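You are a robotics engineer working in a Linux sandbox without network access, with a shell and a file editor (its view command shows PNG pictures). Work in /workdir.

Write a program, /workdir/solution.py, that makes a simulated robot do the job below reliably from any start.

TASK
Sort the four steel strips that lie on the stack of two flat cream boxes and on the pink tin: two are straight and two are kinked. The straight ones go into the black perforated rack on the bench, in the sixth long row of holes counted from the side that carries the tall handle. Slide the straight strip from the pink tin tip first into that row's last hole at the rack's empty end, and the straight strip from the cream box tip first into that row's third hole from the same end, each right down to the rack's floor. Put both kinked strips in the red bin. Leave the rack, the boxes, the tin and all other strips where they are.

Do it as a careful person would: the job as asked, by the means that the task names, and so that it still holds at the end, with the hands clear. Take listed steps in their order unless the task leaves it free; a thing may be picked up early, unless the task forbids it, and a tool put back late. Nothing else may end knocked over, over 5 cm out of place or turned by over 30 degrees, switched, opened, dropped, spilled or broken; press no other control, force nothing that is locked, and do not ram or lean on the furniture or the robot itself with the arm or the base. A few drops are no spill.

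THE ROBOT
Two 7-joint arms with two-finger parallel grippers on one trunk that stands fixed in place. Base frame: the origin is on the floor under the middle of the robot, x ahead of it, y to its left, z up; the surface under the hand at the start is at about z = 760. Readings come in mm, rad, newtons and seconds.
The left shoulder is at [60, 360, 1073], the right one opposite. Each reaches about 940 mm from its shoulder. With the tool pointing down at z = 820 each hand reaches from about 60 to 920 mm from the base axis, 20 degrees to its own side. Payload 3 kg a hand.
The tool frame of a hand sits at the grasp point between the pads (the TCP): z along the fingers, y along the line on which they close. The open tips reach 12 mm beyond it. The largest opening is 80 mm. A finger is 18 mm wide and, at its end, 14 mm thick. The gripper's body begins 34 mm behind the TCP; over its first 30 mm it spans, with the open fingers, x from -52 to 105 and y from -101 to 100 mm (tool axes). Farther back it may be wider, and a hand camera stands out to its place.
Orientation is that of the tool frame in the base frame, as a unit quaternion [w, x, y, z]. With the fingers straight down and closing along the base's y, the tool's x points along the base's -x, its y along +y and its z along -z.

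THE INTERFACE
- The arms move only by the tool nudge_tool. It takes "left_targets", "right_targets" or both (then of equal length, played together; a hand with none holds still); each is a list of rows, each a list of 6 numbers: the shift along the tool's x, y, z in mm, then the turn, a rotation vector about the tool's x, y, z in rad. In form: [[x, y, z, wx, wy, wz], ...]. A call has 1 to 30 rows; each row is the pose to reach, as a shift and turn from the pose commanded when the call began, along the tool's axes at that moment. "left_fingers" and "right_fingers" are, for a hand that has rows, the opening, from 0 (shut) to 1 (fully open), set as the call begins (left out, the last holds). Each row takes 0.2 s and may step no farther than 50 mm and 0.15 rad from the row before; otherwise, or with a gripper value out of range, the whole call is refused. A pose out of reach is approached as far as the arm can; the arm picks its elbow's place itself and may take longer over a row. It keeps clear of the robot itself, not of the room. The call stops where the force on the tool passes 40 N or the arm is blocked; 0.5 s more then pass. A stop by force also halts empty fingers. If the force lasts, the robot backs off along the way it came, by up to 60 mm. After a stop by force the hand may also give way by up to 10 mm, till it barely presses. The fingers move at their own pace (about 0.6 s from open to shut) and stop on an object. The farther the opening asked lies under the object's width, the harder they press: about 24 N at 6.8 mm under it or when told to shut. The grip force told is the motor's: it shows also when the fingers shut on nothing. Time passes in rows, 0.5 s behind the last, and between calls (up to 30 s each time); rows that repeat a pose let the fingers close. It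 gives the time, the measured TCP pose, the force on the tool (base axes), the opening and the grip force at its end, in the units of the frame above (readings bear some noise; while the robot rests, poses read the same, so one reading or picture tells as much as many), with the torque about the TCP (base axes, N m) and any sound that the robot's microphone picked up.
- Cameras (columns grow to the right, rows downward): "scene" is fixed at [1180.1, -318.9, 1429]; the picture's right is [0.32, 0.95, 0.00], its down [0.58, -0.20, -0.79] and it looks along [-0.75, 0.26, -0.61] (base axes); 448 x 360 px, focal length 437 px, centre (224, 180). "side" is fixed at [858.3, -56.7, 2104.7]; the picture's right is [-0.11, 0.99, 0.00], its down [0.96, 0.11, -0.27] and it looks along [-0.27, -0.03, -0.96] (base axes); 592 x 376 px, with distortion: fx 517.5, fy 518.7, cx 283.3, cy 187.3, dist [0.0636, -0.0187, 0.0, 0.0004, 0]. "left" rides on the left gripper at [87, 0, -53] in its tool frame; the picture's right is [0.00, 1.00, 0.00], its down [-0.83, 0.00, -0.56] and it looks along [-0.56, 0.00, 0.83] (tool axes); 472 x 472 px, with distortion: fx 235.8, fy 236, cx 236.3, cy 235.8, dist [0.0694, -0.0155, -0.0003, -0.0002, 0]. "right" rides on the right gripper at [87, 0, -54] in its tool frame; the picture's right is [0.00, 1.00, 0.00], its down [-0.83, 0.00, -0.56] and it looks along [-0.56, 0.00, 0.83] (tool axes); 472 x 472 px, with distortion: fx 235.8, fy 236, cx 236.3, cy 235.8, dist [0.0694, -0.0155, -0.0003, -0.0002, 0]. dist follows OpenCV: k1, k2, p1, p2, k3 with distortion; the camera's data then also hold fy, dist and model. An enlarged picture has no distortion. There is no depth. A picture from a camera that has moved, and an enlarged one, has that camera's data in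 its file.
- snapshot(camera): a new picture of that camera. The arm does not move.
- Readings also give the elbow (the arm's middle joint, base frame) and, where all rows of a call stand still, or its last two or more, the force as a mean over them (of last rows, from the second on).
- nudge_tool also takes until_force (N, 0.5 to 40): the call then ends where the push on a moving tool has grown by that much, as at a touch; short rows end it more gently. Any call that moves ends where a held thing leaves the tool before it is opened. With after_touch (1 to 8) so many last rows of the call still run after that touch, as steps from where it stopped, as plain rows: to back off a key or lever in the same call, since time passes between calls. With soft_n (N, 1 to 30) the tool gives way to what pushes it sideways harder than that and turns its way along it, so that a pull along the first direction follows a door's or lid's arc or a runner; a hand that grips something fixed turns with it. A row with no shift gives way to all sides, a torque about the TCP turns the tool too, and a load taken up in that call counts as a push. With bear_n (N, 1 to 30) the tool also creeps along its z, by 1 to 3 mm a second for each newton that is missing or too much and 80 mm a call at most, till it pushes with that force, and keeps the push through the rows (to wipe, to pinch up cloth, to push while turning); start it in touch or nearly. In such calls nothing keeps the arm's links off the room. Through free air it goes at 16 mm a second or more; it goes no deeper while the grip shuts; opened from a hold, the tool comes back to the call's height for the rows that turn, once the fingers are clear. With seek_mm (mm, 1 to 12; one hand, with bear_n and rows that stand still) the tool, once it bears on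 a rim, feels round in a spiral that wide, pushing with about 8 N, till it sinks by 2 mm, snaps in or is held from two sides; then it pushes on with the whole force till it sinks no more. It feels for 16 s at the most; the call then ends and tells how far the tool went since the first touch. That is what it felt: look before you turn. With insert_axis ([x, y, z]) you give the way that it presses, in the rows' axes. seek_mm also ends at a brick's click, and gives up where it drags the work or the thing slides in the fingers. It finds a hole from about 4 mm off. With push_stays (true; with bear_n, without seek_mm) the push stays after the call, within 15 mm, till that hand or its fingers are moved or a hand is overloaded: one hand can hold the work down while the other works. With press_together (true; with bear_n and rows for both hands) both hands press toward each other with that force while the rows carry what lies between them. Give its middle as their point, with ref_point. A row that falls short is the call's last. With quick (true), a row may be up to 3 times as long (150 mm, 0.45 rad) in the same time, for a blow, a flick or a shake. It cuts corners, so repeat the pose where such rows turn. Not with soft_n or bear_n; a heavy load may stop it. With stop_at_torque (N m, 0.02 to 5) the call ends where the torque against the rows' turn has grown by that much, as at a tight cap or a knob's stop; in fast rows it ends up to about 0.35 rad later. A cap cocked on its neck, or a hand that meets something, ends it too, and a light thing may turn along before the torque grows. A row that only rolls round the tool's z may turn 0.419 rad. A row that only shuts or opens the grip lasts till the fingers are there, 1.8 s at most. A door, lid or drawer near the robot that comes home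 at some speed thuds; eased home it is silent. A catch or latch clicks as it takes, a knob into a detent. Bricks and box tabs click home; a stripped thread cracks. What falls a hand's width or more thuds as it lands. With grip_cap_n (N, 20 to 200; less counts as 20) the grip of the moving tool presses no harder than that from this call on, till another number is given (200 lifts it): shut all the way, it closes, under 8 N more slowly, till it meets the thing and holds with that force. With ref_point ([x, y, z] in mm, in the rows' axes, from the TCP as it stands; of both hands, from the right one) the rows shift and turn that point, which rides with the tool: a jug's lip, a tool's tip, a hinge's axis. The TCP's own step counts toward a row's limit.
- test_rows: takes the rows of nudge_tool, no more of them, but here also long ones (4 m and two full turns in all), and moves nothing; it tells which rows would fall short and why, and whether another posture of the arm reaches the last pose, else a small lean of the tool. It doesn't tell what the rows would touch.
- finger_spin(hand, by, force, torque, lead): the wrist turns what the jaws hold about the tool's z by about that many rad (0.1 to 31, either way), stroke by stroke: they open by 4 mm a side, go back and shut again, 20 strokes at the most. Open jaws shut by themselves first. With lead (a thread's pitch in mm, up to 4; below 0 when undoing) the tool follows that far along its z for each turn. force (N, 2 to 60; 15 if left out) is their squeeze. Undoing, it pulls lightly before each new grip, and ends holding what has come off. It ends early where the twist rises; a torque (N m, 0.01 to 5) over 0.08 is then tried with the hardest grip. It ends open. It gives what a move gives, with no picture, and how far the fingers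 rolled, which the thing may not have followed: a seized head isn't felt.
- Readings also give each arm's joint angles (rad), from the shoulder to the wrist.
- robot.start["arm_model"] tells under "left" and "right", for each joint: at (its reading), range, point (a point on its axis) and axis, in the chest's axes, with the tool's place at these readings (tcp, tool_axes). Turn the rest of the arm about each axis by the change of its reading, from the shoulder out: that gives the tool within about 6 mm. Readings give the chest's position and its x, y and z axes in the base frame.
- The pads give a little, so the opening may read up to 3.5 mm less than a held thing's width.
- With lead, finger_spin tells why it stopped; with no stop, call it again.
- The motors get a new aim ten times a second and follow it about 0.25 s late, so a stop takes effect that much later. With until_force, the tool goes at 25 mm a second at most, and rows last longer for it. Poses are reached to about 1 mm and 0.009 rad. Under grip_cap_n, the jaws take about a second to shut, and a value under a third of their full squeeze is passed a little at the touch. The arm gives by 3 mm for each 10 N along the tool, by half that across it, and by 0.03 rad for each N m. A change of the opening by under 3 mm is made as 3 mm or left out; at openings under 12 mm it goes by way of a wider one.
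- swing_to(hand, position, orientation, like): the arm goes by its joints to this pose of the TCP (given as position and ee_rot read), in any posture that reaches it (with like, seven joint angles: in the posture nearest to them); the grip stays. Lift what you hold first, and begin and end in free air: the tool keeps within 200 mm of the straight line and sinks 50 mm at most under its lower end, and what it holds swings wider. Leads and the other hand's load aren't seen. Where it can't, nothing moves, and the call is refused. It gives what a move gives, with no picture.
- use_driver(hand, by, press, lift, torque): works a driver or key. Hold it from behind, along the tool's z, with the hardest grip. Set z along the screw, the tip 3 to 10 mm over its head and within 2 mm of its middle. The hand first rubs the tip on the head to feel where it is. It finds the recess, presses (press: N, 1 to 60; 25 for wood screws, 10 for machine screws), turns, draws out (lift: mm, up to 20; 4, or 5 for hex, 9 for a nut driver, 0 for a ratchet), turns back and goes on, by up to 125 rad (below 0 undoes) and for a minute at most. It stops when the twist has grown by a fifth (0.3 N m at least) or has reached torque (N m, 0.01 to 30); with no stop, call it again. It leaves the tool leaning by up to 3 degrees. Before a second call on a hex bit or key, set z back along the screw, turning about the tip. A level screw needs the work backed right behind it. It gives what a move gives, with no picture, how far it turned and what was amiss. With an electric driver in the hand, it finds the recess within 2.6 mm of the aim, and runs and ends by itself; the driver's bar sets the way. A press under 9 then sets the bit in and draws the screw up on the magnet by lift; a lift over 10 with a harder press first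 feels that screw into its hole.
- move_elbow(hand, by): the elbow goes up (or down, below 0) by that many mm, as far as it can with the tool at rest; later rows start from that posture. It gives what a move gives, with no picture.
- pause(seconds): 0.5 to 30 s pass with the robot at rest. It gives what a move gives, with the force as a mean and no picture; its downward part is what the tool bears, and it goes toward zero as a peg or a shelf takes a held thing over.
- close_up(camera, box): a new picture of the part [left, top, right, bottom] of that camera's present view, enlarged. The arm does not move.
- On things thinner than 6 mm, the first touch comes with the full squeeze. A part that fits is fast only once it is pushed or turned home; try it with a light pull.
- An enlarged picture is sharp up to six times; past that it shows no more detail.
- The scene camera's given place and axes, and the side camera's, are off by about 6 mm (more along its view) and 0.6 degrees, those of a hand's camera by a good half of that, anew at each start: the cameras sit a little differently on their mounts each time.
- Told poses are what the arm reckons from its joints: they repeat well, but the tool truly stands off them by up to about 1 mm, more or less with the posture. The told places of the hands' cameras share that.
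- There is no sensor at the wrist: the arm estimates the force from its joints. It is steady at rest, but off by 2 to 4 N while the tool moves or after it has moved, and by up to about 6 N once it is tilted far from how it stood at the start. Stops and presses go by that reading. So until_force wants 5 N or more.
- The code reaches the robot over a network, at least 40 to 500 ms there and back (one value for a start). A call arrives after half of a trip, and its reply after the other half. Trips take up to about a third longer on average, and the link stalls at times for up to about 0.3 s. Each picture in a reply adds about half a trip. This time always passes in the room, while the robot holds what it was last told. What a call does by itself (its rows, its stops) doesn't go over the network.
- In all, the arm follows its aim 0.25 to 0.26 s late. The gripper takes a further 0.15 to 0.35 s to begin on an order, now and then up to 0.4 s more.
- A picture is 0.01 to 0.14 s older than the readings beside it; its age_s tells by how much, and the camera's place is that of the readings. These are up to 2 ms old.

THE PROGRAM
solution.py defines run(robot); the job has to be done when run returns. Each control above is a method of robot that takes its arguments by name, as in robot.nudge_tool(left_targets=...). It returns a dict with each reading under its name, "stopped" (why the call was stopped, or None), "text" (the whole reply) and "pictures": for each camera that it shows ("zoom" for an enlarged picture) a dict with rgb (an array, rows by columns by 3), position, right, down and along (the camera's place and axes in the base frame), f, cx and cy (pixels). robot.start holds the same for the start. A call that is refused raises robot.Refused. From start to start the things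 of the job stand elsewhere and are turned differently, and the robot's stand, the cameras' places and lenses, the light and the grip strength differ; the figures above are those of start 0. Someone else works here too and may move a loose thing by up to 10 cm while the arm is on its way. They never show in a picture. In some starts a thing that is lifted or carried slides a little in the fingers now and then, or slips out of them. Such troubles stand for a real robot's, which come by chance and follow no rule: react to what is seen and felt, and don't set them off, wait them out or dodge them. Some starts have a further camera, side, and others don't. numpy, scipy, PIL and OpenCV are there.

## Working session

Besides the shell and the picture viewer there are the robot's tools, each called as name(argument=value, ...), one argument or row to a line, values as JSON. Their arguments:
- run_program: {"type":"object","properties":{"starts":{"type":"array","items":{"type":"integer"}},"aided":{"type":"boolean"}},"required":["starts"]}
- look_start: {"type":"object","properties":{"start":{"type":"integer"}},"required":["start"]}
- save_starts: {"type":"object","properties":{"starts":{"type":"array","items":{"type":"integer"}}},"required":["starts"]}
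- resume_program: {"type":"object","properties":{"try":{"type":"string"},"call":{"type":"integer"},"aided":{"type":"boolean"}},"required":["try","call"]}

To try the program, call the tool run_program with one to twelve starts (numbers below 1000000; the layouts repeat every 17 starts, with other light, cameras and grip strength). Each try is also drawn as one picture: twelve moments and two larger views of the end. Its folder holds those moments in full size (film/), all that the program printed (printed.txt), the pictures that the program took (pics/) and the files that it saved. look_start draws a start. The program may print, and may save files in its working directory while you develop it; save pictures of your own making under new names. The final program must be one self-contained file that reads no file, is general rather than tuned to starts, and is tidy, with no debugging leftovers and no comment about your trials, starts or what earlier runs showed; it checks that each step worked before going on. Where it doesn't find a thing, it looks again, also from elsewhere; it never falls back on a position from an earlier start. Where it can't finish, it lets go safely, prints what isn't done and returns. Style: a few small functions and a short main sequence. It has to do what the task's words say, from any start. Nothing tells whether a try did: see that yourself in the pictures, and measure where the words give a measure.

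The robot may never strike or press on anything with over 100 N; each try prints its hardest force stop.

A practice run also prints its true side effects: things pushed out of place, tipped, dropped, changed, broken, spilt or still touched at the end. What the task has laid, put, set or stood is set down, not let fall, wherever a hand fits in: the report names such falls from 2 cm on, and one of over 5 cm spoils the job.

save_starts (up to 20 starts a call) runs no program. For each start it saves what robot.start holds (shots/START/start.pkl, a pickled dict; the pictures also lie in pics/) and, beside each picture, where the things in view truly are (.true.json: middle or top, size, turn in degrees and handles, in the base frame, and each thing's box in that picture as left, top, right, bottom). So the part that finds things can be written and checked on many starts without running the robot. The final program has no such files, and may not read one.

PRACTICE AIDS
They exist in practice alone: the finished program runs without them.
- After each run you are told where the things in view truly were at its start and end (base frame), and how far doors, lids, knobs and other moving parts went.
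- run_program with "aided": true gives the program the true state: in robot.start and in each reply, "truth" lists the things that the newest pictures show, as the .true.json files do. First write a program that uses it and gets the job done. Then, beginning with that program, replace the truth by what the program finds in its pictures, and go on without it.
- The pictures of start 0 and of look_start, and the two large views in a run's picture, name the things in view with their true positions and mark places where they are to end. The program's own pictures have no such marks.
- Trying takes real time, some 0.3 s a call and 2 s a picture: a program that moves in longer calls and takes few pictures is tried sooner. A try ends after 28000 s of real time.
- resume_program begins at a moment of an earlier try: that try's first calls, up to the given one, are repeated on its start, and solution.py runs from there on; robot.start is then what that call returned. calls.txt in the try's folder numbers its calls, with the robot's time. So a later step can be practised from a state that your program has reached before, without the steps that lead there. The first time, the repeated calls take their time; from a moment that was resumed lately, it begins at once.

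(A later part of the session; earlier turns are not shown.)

run_program(
  starts=[122956,211629,31294,955364,686697,350669,510000,610013,710021,810037,910044,440017],
)

```text
start 122956: the program ran to its end; ended at 237 s after 121 calls; force stops 0; side effects: none; picture: runs/042_start122956/film.png
truly, at the start (base frame, mm): steel strip middle [567.0, -60.0, 877.0], turned 0.0 degrees; rack hole 48 in row 6 top [817.0, -79.0, 790.0], turned -88.0 degrees; steel strip middle [484.0, 195.0, 857.0], turned 0.0 degrees; rack hole 46 in row 6 top [816.0, -53.0, 790.0], turned -88.0 degrees; kinked reject strip middle [484.0, 45.0, 857.0], turned 0.0 degrees; red reject bin middle [647.0, -472.0, 822.0], turned 97.0 degrees; kinked reject strip middle [484.0, 115.0, 857.0], turned 0.0 degrees; lid middle [570.0, -50.0, 867.0], turned -90.0 degrees; perforated coating rack middle [796.0, 234.0, 1189.0], turned -88.0 degrees; flat packing box middle [560.0, 180.0, 832.0], turned -90.0 degrees; tea tin middle [570.0, -50.0, 816.0], turned -90.0 degrees; steel strip middle [786.0, -254.0, 761.0], turned 57.0 degrees; steel strip middle [795.0, -216.0, 761.0], turned 49.0 degrees; flat packing box middle [560.0, 180.0, 784.0], turned -90.0 degrees; steel strip middle [809.0, -251.0, 761.0], turned 64.0 degrees; steel strip middle [800.0, -188.0, 761.0], turned 36.0 degrees
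truly, at the end (base frame, mm): steel strip middle [817.0, -85.0, 841.0], turned 88.0 degrees; rack hole 48 in row 6 top [817.0, -79.0, 790.0], turned -88.0 degrees; steel strip middle [822.0, -50.0, 841.0], turned -151.0 degrees; rack hole 46 in row 6 top [816.0, -53.0, 790.0], turned -88.0 degrees; kinked reject strip middle [647.0, -468.0, 765.0], turned 73.0 degrees; red reject bin middle [647.0, -472.0, 823.0], turned 97.0 degrees; kinked reject strip middle [658.0, -472.0, 765.0], turned 76.0 degrees; steel strip middle [786.0, -254.0, 761.0], turned 57.0 degrees; steel strip middle [809.0, -251.0, 761.0], turned 64.0 degrees; steel strip middle [842.0, -246.0, 761.0], turned 70.0 degrees; steel strip middle [896.0, -294.0, 761.0], turned -8.0 degrees; steel strip middle [795.0, -216.0, 761.0], turned 49.0 degrees; steel strip middle [800.0, -188.0, 761.0], turned 36.0 degrees; steel strip middle [932.0, -275.0, 761.0], turned -22.0 degrees; steel strip middle [925.0, -236.0, 761.0], turned -6.0 degrees; steel strip middle [954.0, -261.0, 761.0], turned -18.0 degrees

start 211629: the program ran to its end; ended at 256 s after 124 calls; force stops 0; side effects: none; picture: runs/042_start211629/film.png
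truly, at the start (base frame, mm): steel strip middle [517.0, -60.0, 877.0], turned 0.0 degrees; rack hole 48 in row 6 top [767.0, -79.0, 790.0], turned -88.0 degrees; steel strip middle [434.0, 195.0, 857.0], turned 0.0 degrees; rack hole 46 in row 6 top [766.0, -53.0, 790.0], turned -88.0 degrees; kinked reject strip middle [434.0, 45.0, 857.0], turned 0.0 degrees; red reject bin middle [519.0, -386.0, 822.0], turned -88.0 degrees; kinked reject strip middle [434.0, 115.0, 857.0], turned 0.0 degrees; flat packing box middle [510.0, 180.0, 832.0], turned -90.0 degrees; lid middle [520.0, -50.0, 867.0], turned -90.0 degrees; perforated coating rack middle [746.0, 234.0, 1189.0], turned -88.0 degrees; flat packing box middle [510.0, 180.0, 784.0], turned -90.0 degrees; tea tin middle [520.0, -50.0, 816.0], turned -90.0 degrees; steel strip middle [736.0, -254.0, 761.0], turned 57.0 degrees
truly, at the end (base frame, mm): steel strip middle [767.0, -85.0, 841.0], turned 80.0 degrees; rack hole 48 in row 6 top [767.0, -79.0, 790.0], turned -88.0 degrees; steel strip middle [763.0, -49.0, 842.0], turned -50.0 degrees; rack hole 46 in row 6 top [766.0, -53.0, 790.0], turned -88.0 degrees; kinked reject strip middle [527.0, -384.0, 766.0], turned 85.0 degrees; red reject bin middle [519.0, -386.0, 822.0], turned -88.0 degrees; kinked reject strip middle [528.0, -389.0, 765.0], turned 70.0 degrees; steel strip middle [736.0, -254.0, 761.0], turned 57.0 degrees; steel strip middle [759.0, -251.0, 761.0], turned 64.0 degrees; steel strip middle [745.0, -216.0, 761.0], turned 49.0 degrees; lid middle [520.0, -50.0, 867.0], turned -90.0 degrees; steel strip middle [792.0, -246.0, 761.0], turned 70.0 degrees; steel strip middle [750.0, -188.0, 761.0], turned 36.0 degrees; tea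 tin middle [520.0, -50.0, 816.0], turned -90.0 degrees; steel strip middle [846.0, -294.0, 761.0], turned -8.0 degrees

start 31294: the program ran to its end; ended at 229 s after 127 calls; force stops 0; side effects: none; picture: runs/042_start31294/film.png
truly, at the start (base frame, mm): steel strip middle [517.0, -10.0, 877.0], turned 0.0 degrees; rack hole 48 in row 6 top [767.0, -29.0, 790.0], turned -88.0 degrees; steel strip middle [434.0, 245.0, 857.0], turned 0.0 degrees; rack hole 46 in row 6 top [766.0, -2.0, 790.0], turned -88.0 degrees; kinked reject strip middle [434.0, 95.0, 857.0], turned 0.0 degrees; red reject bin middle [511.0, -358.0, 822.0], turned -146.0 degrees; kinked reject strip middle [434.0, 165.0, 857.0], turned 0.0 degrees; flat packing box middle [510.0, 230.0, 832.0], turned -90.0 degrees; flat packing box middle [510.0, 230.0, 784.0], turned -90.0 degrees; lid middle [520.0, 0.0, 867.0], turned -90.0 degrees; perforated coating rack middle [746.0, 284.0, 1189.0], turned -88.0 degrees
truly, at the end (base frame, mm): steel strip middle [767.0, -35.0, 841.0], turned 84.0 degrees; rack hole 48 in row 6 top [767.0, -29.0, 790.0], turned -88.0 degrees; steel strip middle [761.0, -5.0, 841.0], turned 29.0 degrees; rack hole 46 in row 6 top [766.0, -2.0, 790.0], turned -88.0 degrees; kinked reject strip middle [517.0, -365.0, 765.0], turned 32.0 degrees; red reject bin middle [511.0, -358.0, 822.0], turned -146.0 degrees; kinked reject strip middle [512.0, -365.0, 765.0], turned 8.0 degrees; steel strip middle [736.0, -204.0, 761.0], turned 57.0 degrees; lid middle [520.0, 0.0, 867.0], turned -90.0 degrees; steel strip middle [759.0, -201.0, 761.0], turned 64.0 degrees; steel strip middle [745.0, -166.0, 761.0], turned 49.0 degrees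; tea tin middle [520.0, 0.0, 816.0], turned -90.0 degrees; steel strip middle [792.0, -196.0, 761.0], turned 70.0 degrees; steel strip middle [750.0, -137.0, 761.0], turned 36.0 degrees; steel strip middle [846.0, -244.0, 761.0], turned -8.0 degrees

start 955364: the program ran to its end; ended at 241 s after 127 calls; force stops 0; side effects: none; picture: runs/042_start955364/film.png
truly, at the start (base frame, mm): steel strip middle [517.0, -60.0, 877.0], turned 0.0 degrees; rack hole 48 in row 6 top [767.0, -79.0, 790.0], turned -88.0 degrees; steel strip middle [434.0, 195.0, 857.0], turned 0.0 degrees; rack hole 46 in row 6 top [766.0, -53.0, 790.0], turned -88.0 degrees; kinked reject strip middle [434.0, 45.0, 857.0], turned 0.0 degrees; red reject bin middle [466.0, -331.0, 822.0], turned 130.0 degrees; kinked reject strip middle [434.0, 115.0, 857.0], turned 0.0 degrees; perforated coating rack middle [746.0, 234.0, 1189.0], turned -88.0 degrees; lid middle [520.0, -50.0, 867.0], turned -90.0 degrees; flat packing box middle [510.0, 180.0, 832.0], turned -90.0 degrees; tea tin middle [520.0, -50.0, 816.0], turned -90.0 degrees; steel strip middle [736.0, -254.0, 761.0], turned 57.0 degrees; steel strip middle [745.0, -216.0, 761.0], turned 49.0 degrees; steel strip middle [790.0, 361.0, 841.0], turned 152.0 degrees; steel strip middle [767.0, 380.0, 841.0], turned 32.0 degrees; steel strip middle [785.0, 371.0, 841.0], turned 92.0 degrees
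truly, at the end (base frame, mm): steel strip middle [767.0, -85.0, 841.0], turned 85.0 degrees; rack hole 48 in row 6 top [767.0, -79.0, 790.0], turned -88.0 degrees; steel strip middle [761.0, -56.0, 841.0], turned 27.0 degrees; rack hole 46 in row 6 top [766.0, -53.0, 790.0], turned -88.0 degrees; kinked reject strip middle [464.0, -329.0, 765.0], turned 103.0 degrees; red reject bin middle [466.0, -331.0, 822.0], turned 130.0 degrees; kinked reject strip middle [474.0, -327.0, 765.0], turned 106.0 degrees; lid middle [520.0, -50.0, 867.0], turned -90.0 degrees; steel strip middle [736.0, -254.0, 761.0], turned 57.0 degrees; tea tin middle [520.0, -50.0, 816.0], turned -90.0 degrees; steel strip middle [759.0, -251.0, 761.0], turned 64.0 degrees; steel strip middle [745.0, -216.0, 761.0], turned 49.0 degrees; steel strip middle [750.0, -188.0, 761.0], turned 36.0 degrees; steel strip middle [792.0, -246.0, 761.0], turned 70.0 degrees; steel strip middle [846.0, -294.0, 761.0], turned -8.0 degrees

start 686697: the program ran to its end; ended at 232 s after 127 calls; force stops 0; side effects: none; picture: runs/042_start686697/film.png
truly, at the start (base frame, mm): steel strip middle [517.0, -10.0, 877.0], turned 0.0 degrees; rack hole 48 in row 6 top [767.0, -29.0, 790.0], turned -88.0 degrees; steel strip middle [434.0, 245.0, 857.0], turned 0.0 degrees; rack hole 46 in row 6 top [766.0, -3.0, 790.0], turned -88.0 degrees; kinked reject strip middle [434.0, 95.0, 857.0], turned 0.0 degrees; red reject bin middle [581.0, -341.0, 822.0], turned 90.0 degrees; kinked reject strip middle [434.0, 165.0, 857.0], turned 0.0 degrees; flat packing box middle [510.0, 230.0, 832.0], turned -90.0 degrees; lid middle [520.0, 0.0, 867.0], turned -90.0 degrees; perforated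 coating rack middle [746.0, 284.0, 1189.0], turned -88.0 degrees; flat packing box middle [510.0, 230.0, 784.0], turned -90.0 degrees; tea tin middle [520.0, 0.0, 816.0], turned -90.0 degrees; steel strip middle [767.0, 430.0, 841.0], turned 32.0 degrees; steel strip middle [790.0, 411.0, 841.0], turned 152.0 degrees; steel strip middle [785.0, 421.0, 841.0], turned 92.0 degrees; steel strip middle [772.0, 441.0, 841.0], turned 92.0 degrees
truly, at the end (base frame, mm): steel strip middle [767.0, -34.0, 841.0], turned 93.0 degrees; rack hole 48 in row 6 top [767.0, -29.0, 790.0], turned -88.0 degrees; steel strip middle [762.0, -4.0, 842.0], turned 18.0 degrees; rack hole 46 in row 6 top [766.0, -3.0, 790.0], turned -88.0 degrees; kinked reject strip middle [583.0, -338.0, 766.0], turned 73.0 degrees; red reject bin middle [581.0, -341.0, 823.0], turned 90.0 degrees; kinked reject strip middle [585.0, -340.0, 765.0], turned 73.0 degrees; steel strip middle [736.0, -204.0, 761.0], turned 57.0 degrees; steel strip middle [759.0, -201.0, 761.0], turned 64.0 degrees; steel strip middle [745.0, -166.0, 761.0], turned 49.0 degrees; steel strip middle [792.0, -196.0, 761.0], turned 70.0 degrees; steel strip middle [750.0, -138.0, 761.0], turned 36.0 degrees; steel strip middle [846.0, -244.0, 761.0], turned -8.0 degrees; lid middle [520.0, 0.0, 867.0], turned -90.0 degrees; steel strip middle [882.0, -225.0, 761.0], turned -22.0 degrees; steel strip middle [875.0, -186.0, 761.0], turned -6.0 degrees

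start 350669: the program ran to its end; ended at 259 s after 126 calls; force stops 0; side effects: none; picture: runs/042_start350669/film.png
truly, at the start (base frame, mm): steel strip middle [567.0, 40.0, 877.0], turned 0.0 degrees; rack hole 48 in row 6 top [817.0, 21.0, 790.0], turned -88.0 degrees; steel strip middle [484.0, 295.0, 857.0], turned 0.0 degrees; rack hole 46 in row 6 top [816.0, 47.0, 790.0], turned -88.0 degrees; kinked reject strip middle [484.0, 145.0, 857.0], turned 0.0 degrees; red reject bin middle [578.0, -354.0, 822.0], turned 41.0 degrees; kinked reject strip middle [484.0, 215.0, 857.0], turned 0.0 degrees; lid middle [570.0, 50.0, 867.0], turned -90.0 degrees; tea tin middle [570.0, 50.0, 816.0], turned -90.0 degrees; flat packing box middle [560.0, 280.0, 832.0], turned -90.0 degrees; flat packing box middle [560.0, 280.0, 784.0], turned -90.0 degrees; steel strip middle [786.0, -154.0, 761.0], turned 57.0 degrees
truly, at the end (base frame, mm): steel strip middle [818.0, 16.0, 841.0], turned 103.0 degrees; rack hole 48 in row 6 top [817.0, 21.0, 790.0], turned -88.0 degrees; steel strip middle [822.0, 50.0, 841.0], turned -152.0 degrees; rack hole 46 in row 6 top [816.0, 47.0, 790.0], turned -88.0 degrees; kinked reject strip middle [582.0, -367.0, 765.0], turned 13.0 degrees; red reject bin middle [578.0, -354.0, 822.0], turned 41.0 degrees; kinked reject strip middle [582.0, -356.0, 765.0], turned 16.0 degrees; steel strip middle [786.0, -154.0, 761.0], turned 57.0 degrees; steel strip middle [809.0, -151.0, 761.0], turned 64.0 degrees; steel strip middle [795.0, -116.0, 761.0], turned 49.0 degrees; steel strip middle [842.0, -146.0, 761.0], turned 70.0 degrees; steel strip middle [800.0, -88.0, 761.0], turned 36.0 degrees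; lid middle [570.0, 50.0, 867.0], turned -90.0 degrees

start 510000: the program ran to its end; ended at 243 s after 127 calls; force stops 0; side effects: none; picture: runs/042_start510000/film.png
truly, at the start (base frame, mm): steel strip middle [567.0, -10.0, 877.0], turned 0.0 degrees; rack hole 48 in row 6 top [817.0, -29.0, 790.0], turned -88.0 degrees; steel strip middle [484.0, 245.0, 857.0], turned 0.0 degrees; rack hole 46 in row 6 top [816.0, -2.0, 790.0], turned -88.0 degrees; kinked reject strip middle [484.0, 95.0, 857.0], turned 0.0 degrees; red reject bin middle [633.0, -279.0, 822.0], turned 174.0 degrees; kinked reject strip middle [484.0, 165.0, 857.0], turned 0.0 degrees; flat packing box middle [560.0, 230.0, 832.0], turned -90.0 degrees; flat packing box middle [560.0, 230.0, 784.0], turned -90.0 degrees; lid middle [570.0, 0.0, 867.0], turned -90.0 degrees; perforated coating rack middle [796.0, 284.0, 1189.0], turned -88.0 degrees; tea tin middle [570.0, 0.0, 816.0], turned -90.0 degrees; steel strip middle [817.0, 430.0, 841.0], turned 32.0 degrees; steel strip middle [822.0, 441.0, 841.0], turned 92.0 degrees; steel strip middle [810.0, 473.0, 841.0], turned 92.0 degrees; steel strip middle [834.0, 421.0, 841.0], turned 92.0 degrees
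truly, at the end (base frame, mm): steel strip middle [817.0, -34.0, 841.0], turned 85.0 degrees; rack hole 48 in row 6 top [817.0, -29.0, 790.0], turned -88.0 degrees; steel strip middle [813.0, -6.0, 842.0], turned 60.0 degrees; rack hole 46 in row 6 top [816.0, -2.0, 790.0], turned -88.0 degrees; kinked reject strip middle [634.0, -289.0, 765.0], turned 1.0 degrees; red reject bin middle [633.0, -279.0, 822.0], turned 174.0 degrees; kinked reject strip middle [631.0, -286.0, 765.0], turned -31.0 degrees; lid middle [570.0, 0.0, 867.0], turned -90.0 degrees; steel strip middle [786.0, -204.0, 761.0], turned 57.0 degrees; steel strip middle [809.0, -201.0, 761.0], turned 64.0 degrees; steel strip middle [795.0, -166.0, 761.0], turned 49.0 degrees; tea tin middle [570.0, 0.0, 816.0], turned -90.0 degrees; steel strip middle [800.0, -137.0, 761.0], turned 36.0 degrees; steel strip middle [842.0, -196.0, 761.0], turned 70.0 degrees; steel strip middle [896.0, -244.0, 761.0], turned -8.0 degrees; steel strip middle [890.0, -123.0, 761.0], turned 11.0 degrees

start 610013: the program ran to its end; ended at 224 s after 124 calls; force stops 0; side effects: none; picture: runs/042_start610013/film.png
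truly, at the start (base frame, mm): steel strip middle [567.0, -10.0, 877.0], turned 0.0 degrees; rack hole 48 in row 6 top [817.0, -29.0, 790.0], turned -88.0 degrees; steel strip middle [484.0, 245.0, 857.0], turned 0.0 degrees; rack hole 46 in row 6 top [816.0, -3.0, 790.0], turned -88.0 degrees; kinked reject strip middle [484.0, 95.0, 857.0], turned 0.0 degrees; red reject bin middle [609.0, -239.0, 822.0], turned 25.0 degrees; kinked reject strip middle [484.0, 165.0, 857.0], turned 0.0 degrees; flat packing box middle [560.0, 230.0, 832.0], turned -90.0 degrees; lid middle [570.0, 0.0, 867.0], turned -90.0 degrees; flat packing box middle [560.0, 230.0, 784.0], turned -90.0 degrees; tea tin middle [570.0, 0.0, 816.0], turned -90.0 degrees; perforated coating rack middle [796.0, 284.0, 1189.0], turned -88.0 degrees; steel strip middle [786.0, -204.0, 761.0], turned 57.0 degrees; steel strip middle [795.0, -166.0, 761.0], turned 49.0 degrees; steel strip middle [800.0, -138.0, 761.0], turned 36.0 degrees; steel strip middle [809.0, -201.0, 761.0], turned 64.0 degrees
truly, at the end (base frame, mm): steel strip middle [817.0, -35.0, 841.0], turned 84.0 degrees; rack hole 48 in row 6 top [817.0, -29.0, 790.0], turned -88.0 degrees; steel strip middle [811.0, -3.0, 841.0], turned 4.0 degrees; rack hole 46 in row 6 top [816.0, -3.0, 790.0], turned -88.0 degrees; kinked reject strip middle [610.0, -252.0, 767.0], turned -1.0 degrees; red reject bin middle [609.0, -239.0, 822.0], turned 25.0 degrees; kinked reject strip middle [603.0, -225.0, 765.0], turned 13.0 degrees; lid middle [570.0, 0.0, 867.0], turned -90.0 degrees; tea tin middle [570.0, 0.0, 816.0], turned -90.0 degrees; steel strip middle [786.0, -204.0, 761.0], turned 57.0 degrees; steel strip middle [795.0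, -166.0, 761.0], turned 49.0 degrees; steel strip middle [809.0, -201.0, 761.0], turned 64.0 degrees; steel strip middle [800.0, -138.0, 761.0], turned 36.0 degrees; steel strip middle [842.0, -196.0, 761.0], turned 70.0 degrees; steel strip middle [896.0, -244.0, 761.0], turned -8.0 degrees; steel strip middle [890.0, -124.0, 761.0], turned 11.0 degrees

start 710021: the program ran to its end; ended at 238 s after 127 calls; force stops 0; side effects: none; picture: runs/042_start710021/film.png
truly, at the start (base frame, mm): steel strip middle [517.0, -10.0, 877.0], turned 0.0 degrees; rack hole 48 in row 6 top [767.0, -29.0, 790.0], turned -88.0 degrees; steel strip middle [434.0, 245.0, 857.0], turned 0.0 degrees; rack hole 46 in row 6 top [766.0, -3.0, 790.0], turned -88.0 degrees; kinked reject strip middle [434.0, 95.0, 857.0], turned 0.0 degrees; red reject bin middle [581.0, -341.0, 822.0], turned 90.0 degrees; kinked reject strip middle [434.0, 165.0, 857.0], turned 0.0 degrees; lid middle [520.0, 0.0, 867.0], turned -90.0 degrees; flat packing box middle [510.0, 230.0, 832.0], turned -90.0 degrees; perforated coating rack middle [746.0, 284.0, 1189.0], turned -88.0 degrees; tea tin middle [520.0, 0.0, 816.0], turned -90.0 degrees; flat packing box middle [510.0, 230.0, 784.0], turned -90.0 degrees; steel strip middle [767.0, 430.0, 841.0], turned 32.0 degrees; steel strip middle [736.0, -204.0, 761.0], turned 57.0 degrees; steel strip middle [785.0, 421.0, 841.0], turned 92.0 degrees; steel strip middle [790.0, 411.0, 841.0], turned 152.0 degrees
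truly, at the end (base frame, mm): steel strip middle [767.0, -35.0, 841.0], turned 80.0 degrees; rack hole 48 in row 6 top [767.0, -29.0, 790.0], turned -88.0 degrees; steel strip middle [762.0, -5.0, 841.0], turned 26.0 degrees; rack hole 46 in row 6 top [766.0, -3.0, 790.0], turned -88.0 degrees; kinked reject strip middle [585.0, -337.0, 766.0], turned 91.0 degrees; red reject bin middle [581.0, -341.0, 823.0], turned 90.0 degrees; kinked reject strip middle [587.0, -341.0, 765.0], turned 78.0 degrees; steel strip middle [736.0, -204.0, 761.0], turned 57.0 degrees; steel strip middle [759.0, -201.0, 761.0], turned 64.0 degrees; steel strip middle [745.0, -166.0, 761.0], turned 49.0 degrees; steel strip middle [792.0, -196.0, 761.0], turned 70.0 degrees; steel strip middle [750.0, -138.0, 761.0], turned 36.0 degrees; steel strip middle [846.0, -244.0, 761.0], turned -8.0 degrees; lid middle [520.0, 0.0, 867.0], turned -90.0 degrees; steel strip middle [882.0, -225.0, 761.0], turned -22.0 degrees; steel strip middle [875.0, -186.0, 761.0], turned -6.0 degrees

start 810037: the program ran to its end; ended at 259 s after 127 calls; force stops 0; side effects: none; picture: runs/042_start810037/film.png
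truly, at the start (base frame, mm): steel strip middle [517.0, 40.0, 877.0], turned 0.0 degrees; rack hole 48 in row 6 top [767.0, 21.0, 790.0], turned -88.0 degrees; steel strip middle [434.0, 295.0, 857.0], turned 0.0 degrees; rack hole 46 in row 6 top [766.0, 48.0, 790.0], turned -88.0 degrees; kinked reject strip middle [434.0, 145.0, 857.0], turned 0.0 degrees; red reject bin middle [498.0, -329.0, 822.0], turned -20.0 degrees; kinked reject strip middle [434.0, 215.0, 857.0], turned 0.0 degrees; flat packing box middle [510.0, 280.0, 832.0], turned -90.0 degrees; lid middle [520.0, 50.0, 867.0], turned -90.0 degrees; flat packing box middle [510.0, 280.0, 784.0], turned -90.0 degrees; perforated coating rack middle [746.0, 334.0, 1189.0], turned -88.0 degrees; tea tin middle [520.0, 50.0, 816.0], turned -90.0 degrees
truly, at the end (base frame, mm): steel strip middle [767.0, 15.0, 841.0], turned 86.0 degrees; rack hole 48 in row 6 top [767.0, 21.0, 790.0], turned -88.0 degrees; steel strip middle [763.0, 45.0, 842.0], turned 35.0 degrees; rack hole 46 in row 6 top [766.0, 48.0, 790.0], turned -88.0 degrees; kinked reject strip middle [500.0, -331.0, 765.0], turned -47.0 degrees; red reject bin middle [498.0, -329.0, 822.0], turned -20.0 degrees; kinked reject strip middle [491.0, -336.0, 765.0], turned -40.0 degrees; lid middle [520.0, 50.0, 867.0], turned -90.0 degrees; steel strip middle [736.0, -154.0, 761.0], turned 57.0 degrees; steel strip middle [759.0, -151.0, 761.0], turned 64.0 degrees; tea tin middle [520.0, 50.0, 816.0], turned -90.0 degrees; steel strip middle [745.0, -116.0, 761.0], turned 49.0 degrees; steel strip middle [750.0, -87.0, 761.0], turned 36.0 degrees; steel strip middle [792.0, -146.0, 761.0], turned 70.0 degrees

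start 910044: the program ran to its end; ended at 267 s after 124 calls; force stops 0; side effects: none; picture: runs/042_start910044/film.png
truly, at the start (base frame, mm): steel strip middle [567.0, -10.0, 877.0], turned 0.0 degrees; rack hole 48 in row 6 top [817.0, -29.0, 790.0], turned -88.0 degrees; steel strip middle [484.0, 245.0, 857.0], turned 0.0 degrees; rack hole 46 in row 6 top [816.0, -3.0, 790.0], turned -88.0 degrees; kinked reject strip middle [484.0, 95.0, 857.0], turned 0.0 degrees; red reject bin middle [633.0, -279.0, 822.0], turned 174.0 degrees; kinked reject strip middle [484.0, 165.0, 857.0], turned 0.0 degrees; flat packing box middle [560.0, 230.0, 832.0], turned -90.0 degrees; flat packing box middle [560.0, 230.0, 784.0], turned -90.0 degrees; perforated coating rack middle [796.0, 284.0, 1189.0], turned -88.0 degrees; lid middle [570.0, 0.0, 867.0], turned -90.0 degrees; tea tin middle [570.0, 0.0, 816.0], turned -90.0 degrees; steel strip middle [817.0, 430.0, 841.0], turned 32.0 degrees; steel strip middle [822.0, 441.0, 841.0], turned 92.0 degrees; steel strip middle [810.0, 473.0, 841.0], turned 92.0 degrees; steel strip middle [835.0, 421.0, 841.0], turned 92.0 degrees
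truly, at the end (base frame, mm): steel strip middle [818.0, -34.0, 841.0], turned 101.0 degrees; rack hole 48 in row 6 top [817.0, -29.0, 790.0], turned -88.0 degrees; steel strip middle [822.0, -3.0, 841.0], turned -173.0 degrees; rack hole 46 in row 6 top [816.0, -3.0, 790.0], turned -88.0 degrees; kinked reject strip middle [636.0, -278.0, 765.0], turned -22.0 degrees; red reject bin middle [633.0, -279.0, 822.0], turned 174.0 degrees; kinked reject strip middle [631.0, -285.0, 765.0], turned -22.0 degrees; lid middle [570.0, 0.0, 867.0], turned -90.0 degrees; steel strip middle [786.0, -204.0, 761.0], turned 57.0 degrees; steel strip middle [809.0, -201.0, 761.0], turned 64.0 degrees; steel strip middle [795.0, -166.0, 761.0], turned 49.0 degrees; tea tin middle [570.0, 0.0, 816.0], turned -90.0 degrees; steel strip middle [800.0, -138.0, 761.0], turned 36.0 degrees; steel strip middle [842.0, -196.0, 761.0], turned 70.0 degrees; steel strip middle [896.0, -244.0, 761.0], turned -8.0 degrees; steel strip middle [890.0, -124.0, 761.0], turned 11.0 degrees

start 440017: the program ran to its end; ended at 235 s after 121 calls; force stops 0; side effects: none; picture: runs/042_start440017/film.png
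truly, at the start (base frame, mm): steel strip middle [567.0, -10.0, 877.0], turned 0.0 degrees; rack hole 48 in row 6 top [817.0, -29.0, 790.0], turned -88.0 degrees; steel strip middle [484.0, 245.0, 857.0], turned 0.0 degrees; rack hole 46 in row 6 top [816.0, -3.0, 790.0], turned -88.0 degrees; kinked reject strip middle [484.0, 95.0, 857.0], turned 0.0 degrees; red reject bin middle [535.0, -262.0, 822.0], turned -115.0 degrees; kinked reject strip middle [484.0, 165.0, 857.0], turned 0.0 degrees; flat packing box middle [560.0, 230.0, 832.0], turned -90.0 degrees; lid middle [570.0, 0.0, 867.0], turned -90.0 degrees; flat packing box middle [560.0, 230.0, 784.0], turned -90.0 degrees; perforated coating rack middle [796.0, 284.0, 1189.0], turned -88.0 degrees; tea tin middle [570.0, 0.0, 816.0], turned -90.0 degrees
truly, at the end (base frame, mm): steel strip middle [819.0, -35.0, 841.0], turned 104.0 degrees; rack hole 48 in row 6 top [817.0, -29.0, 790.0], turned -88.0 degrees; steel strip middle [811.0, -5.0, 841.0], turned 27.0 degrees; rack hole 46 in row 6 top [816.0, -3.0, 790.0], turned -88.0 degrees; kinked reject strip middle [536.0, -260.0, 765.0], turned 47.0 degrees; red reject bin middle [535.0, -262.0, 822.0], turned -115.0 degrees; kinked reject strip middle [541.0, -268.0, 765.0], turned 44.0 degrees; lid middle [570.0, 0.0, 867.0], turned -90.0 degrees; tea tin middle [570.0, 0.0, 816.0], turned -90.0 degrees; steel strip middle [786.0, -204.0, 761.0], turned 57.0 degrees; steel strip middle [795.0, -166.0, 761.0], turned 49.0 degrees; steel strip middle [809.0, -201.0, 761.0], turned 64.0 degrees; steel strip middle [800.0, -138.0, 761.0], turned 36.0 degrees; steel strip middle [842.0, -196.0, 761.0], turned 70.0 degrees; steel strip middle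 [896.0, -244.0, 761.0], turned -8.0 degrees
```

```bash
cd /workdir && cmp solution.py main_v8.py && python -m py_compile solution.py && wc -l solution.py && ls -d runs/042* && grep -n "open(\|print(\|truth" solution.py; ls runs/042_start350669; cat runs/042_*/printed.txt | head
```

```text
738 solution.py
runs/042_start122956
runs/042_start211629
runs/042_start31294
runs/042_start350669
runs/042_start440017
runs/042_start510000
runs/042_start610013
runs/042_start686697
runs/042_start710021
runs/042_start810037
runs/042_start910044
runs/042_start955364
726:    print(f'Not done: {name} ({"; ".join(reasons)})')
calls.txt
film
film.png
pics
printed.txt
solution.py
```

View /workdir/runs/042_start350669/film.png

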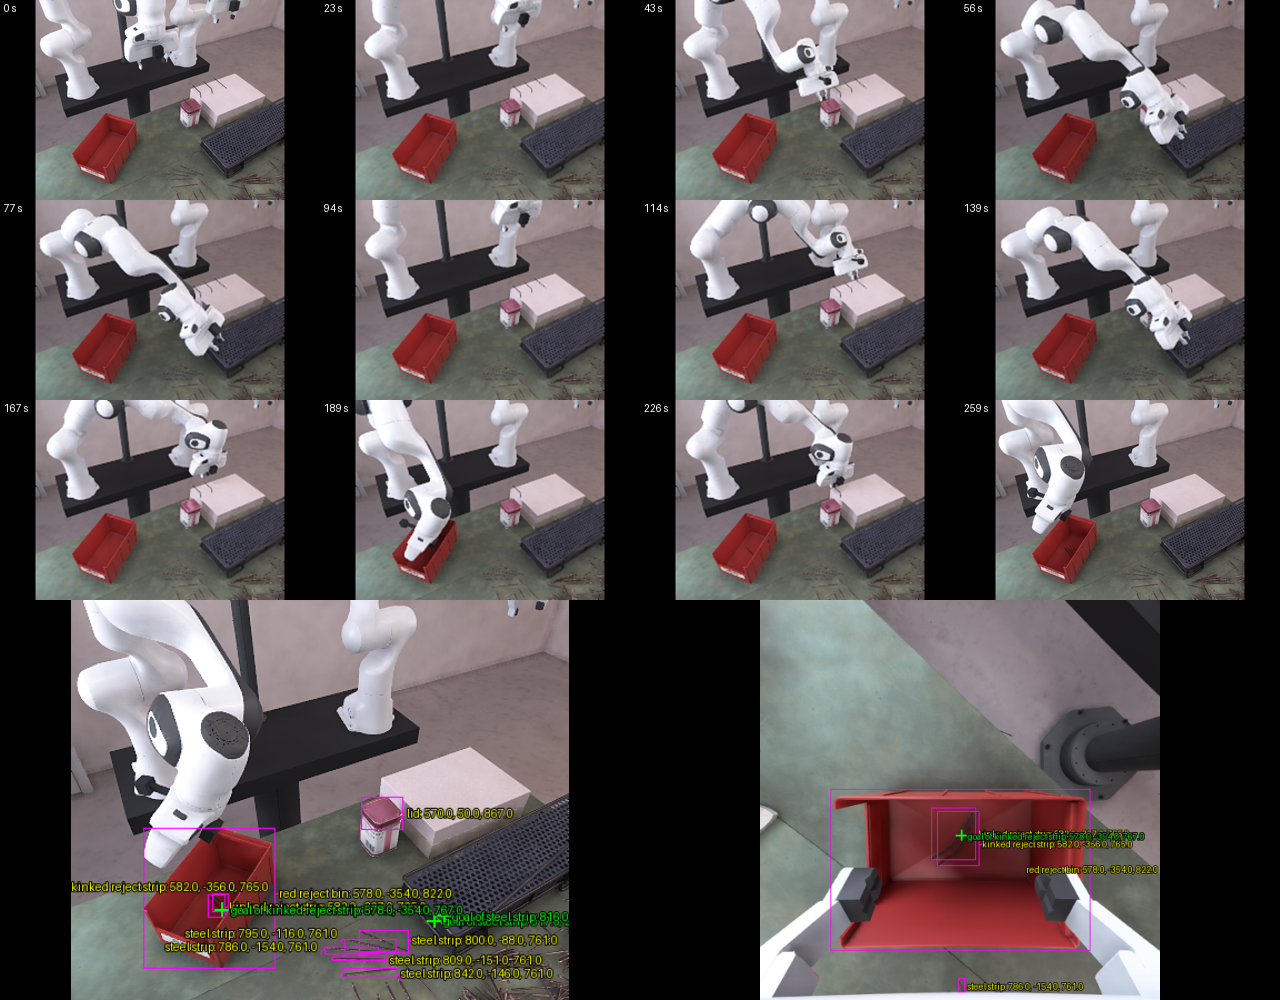

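```bash
cd /workdir && for d in runs/042_*; do cmp solution.py $d/solution.py && echo "$d same, printed $(wc -c < $d/printed.txt) bytes"; done
```

```text
runs/042_start122956 same, printed 0 bytes
runs/042_start211629 same, printed 0 bytes
runs/042_start31294 same, printed 0 bytes
runs/042_start350669 same, printed 0 bytes
runs/042_start440017 same, printed 0 bytes
runs/042_start510000 same, printed 0 bytes
runs/042_start610013 same, printed 0 bytes
runs/042_start686697 same, printed 0 bytes
runs/042_start710021 same, printed 0 bytes
runs/042_start810037 same, printed 0 bytes
runs/042_start910044 same, printed 0 bytes
runs/042_start955364 same, printed 0 bytes
```

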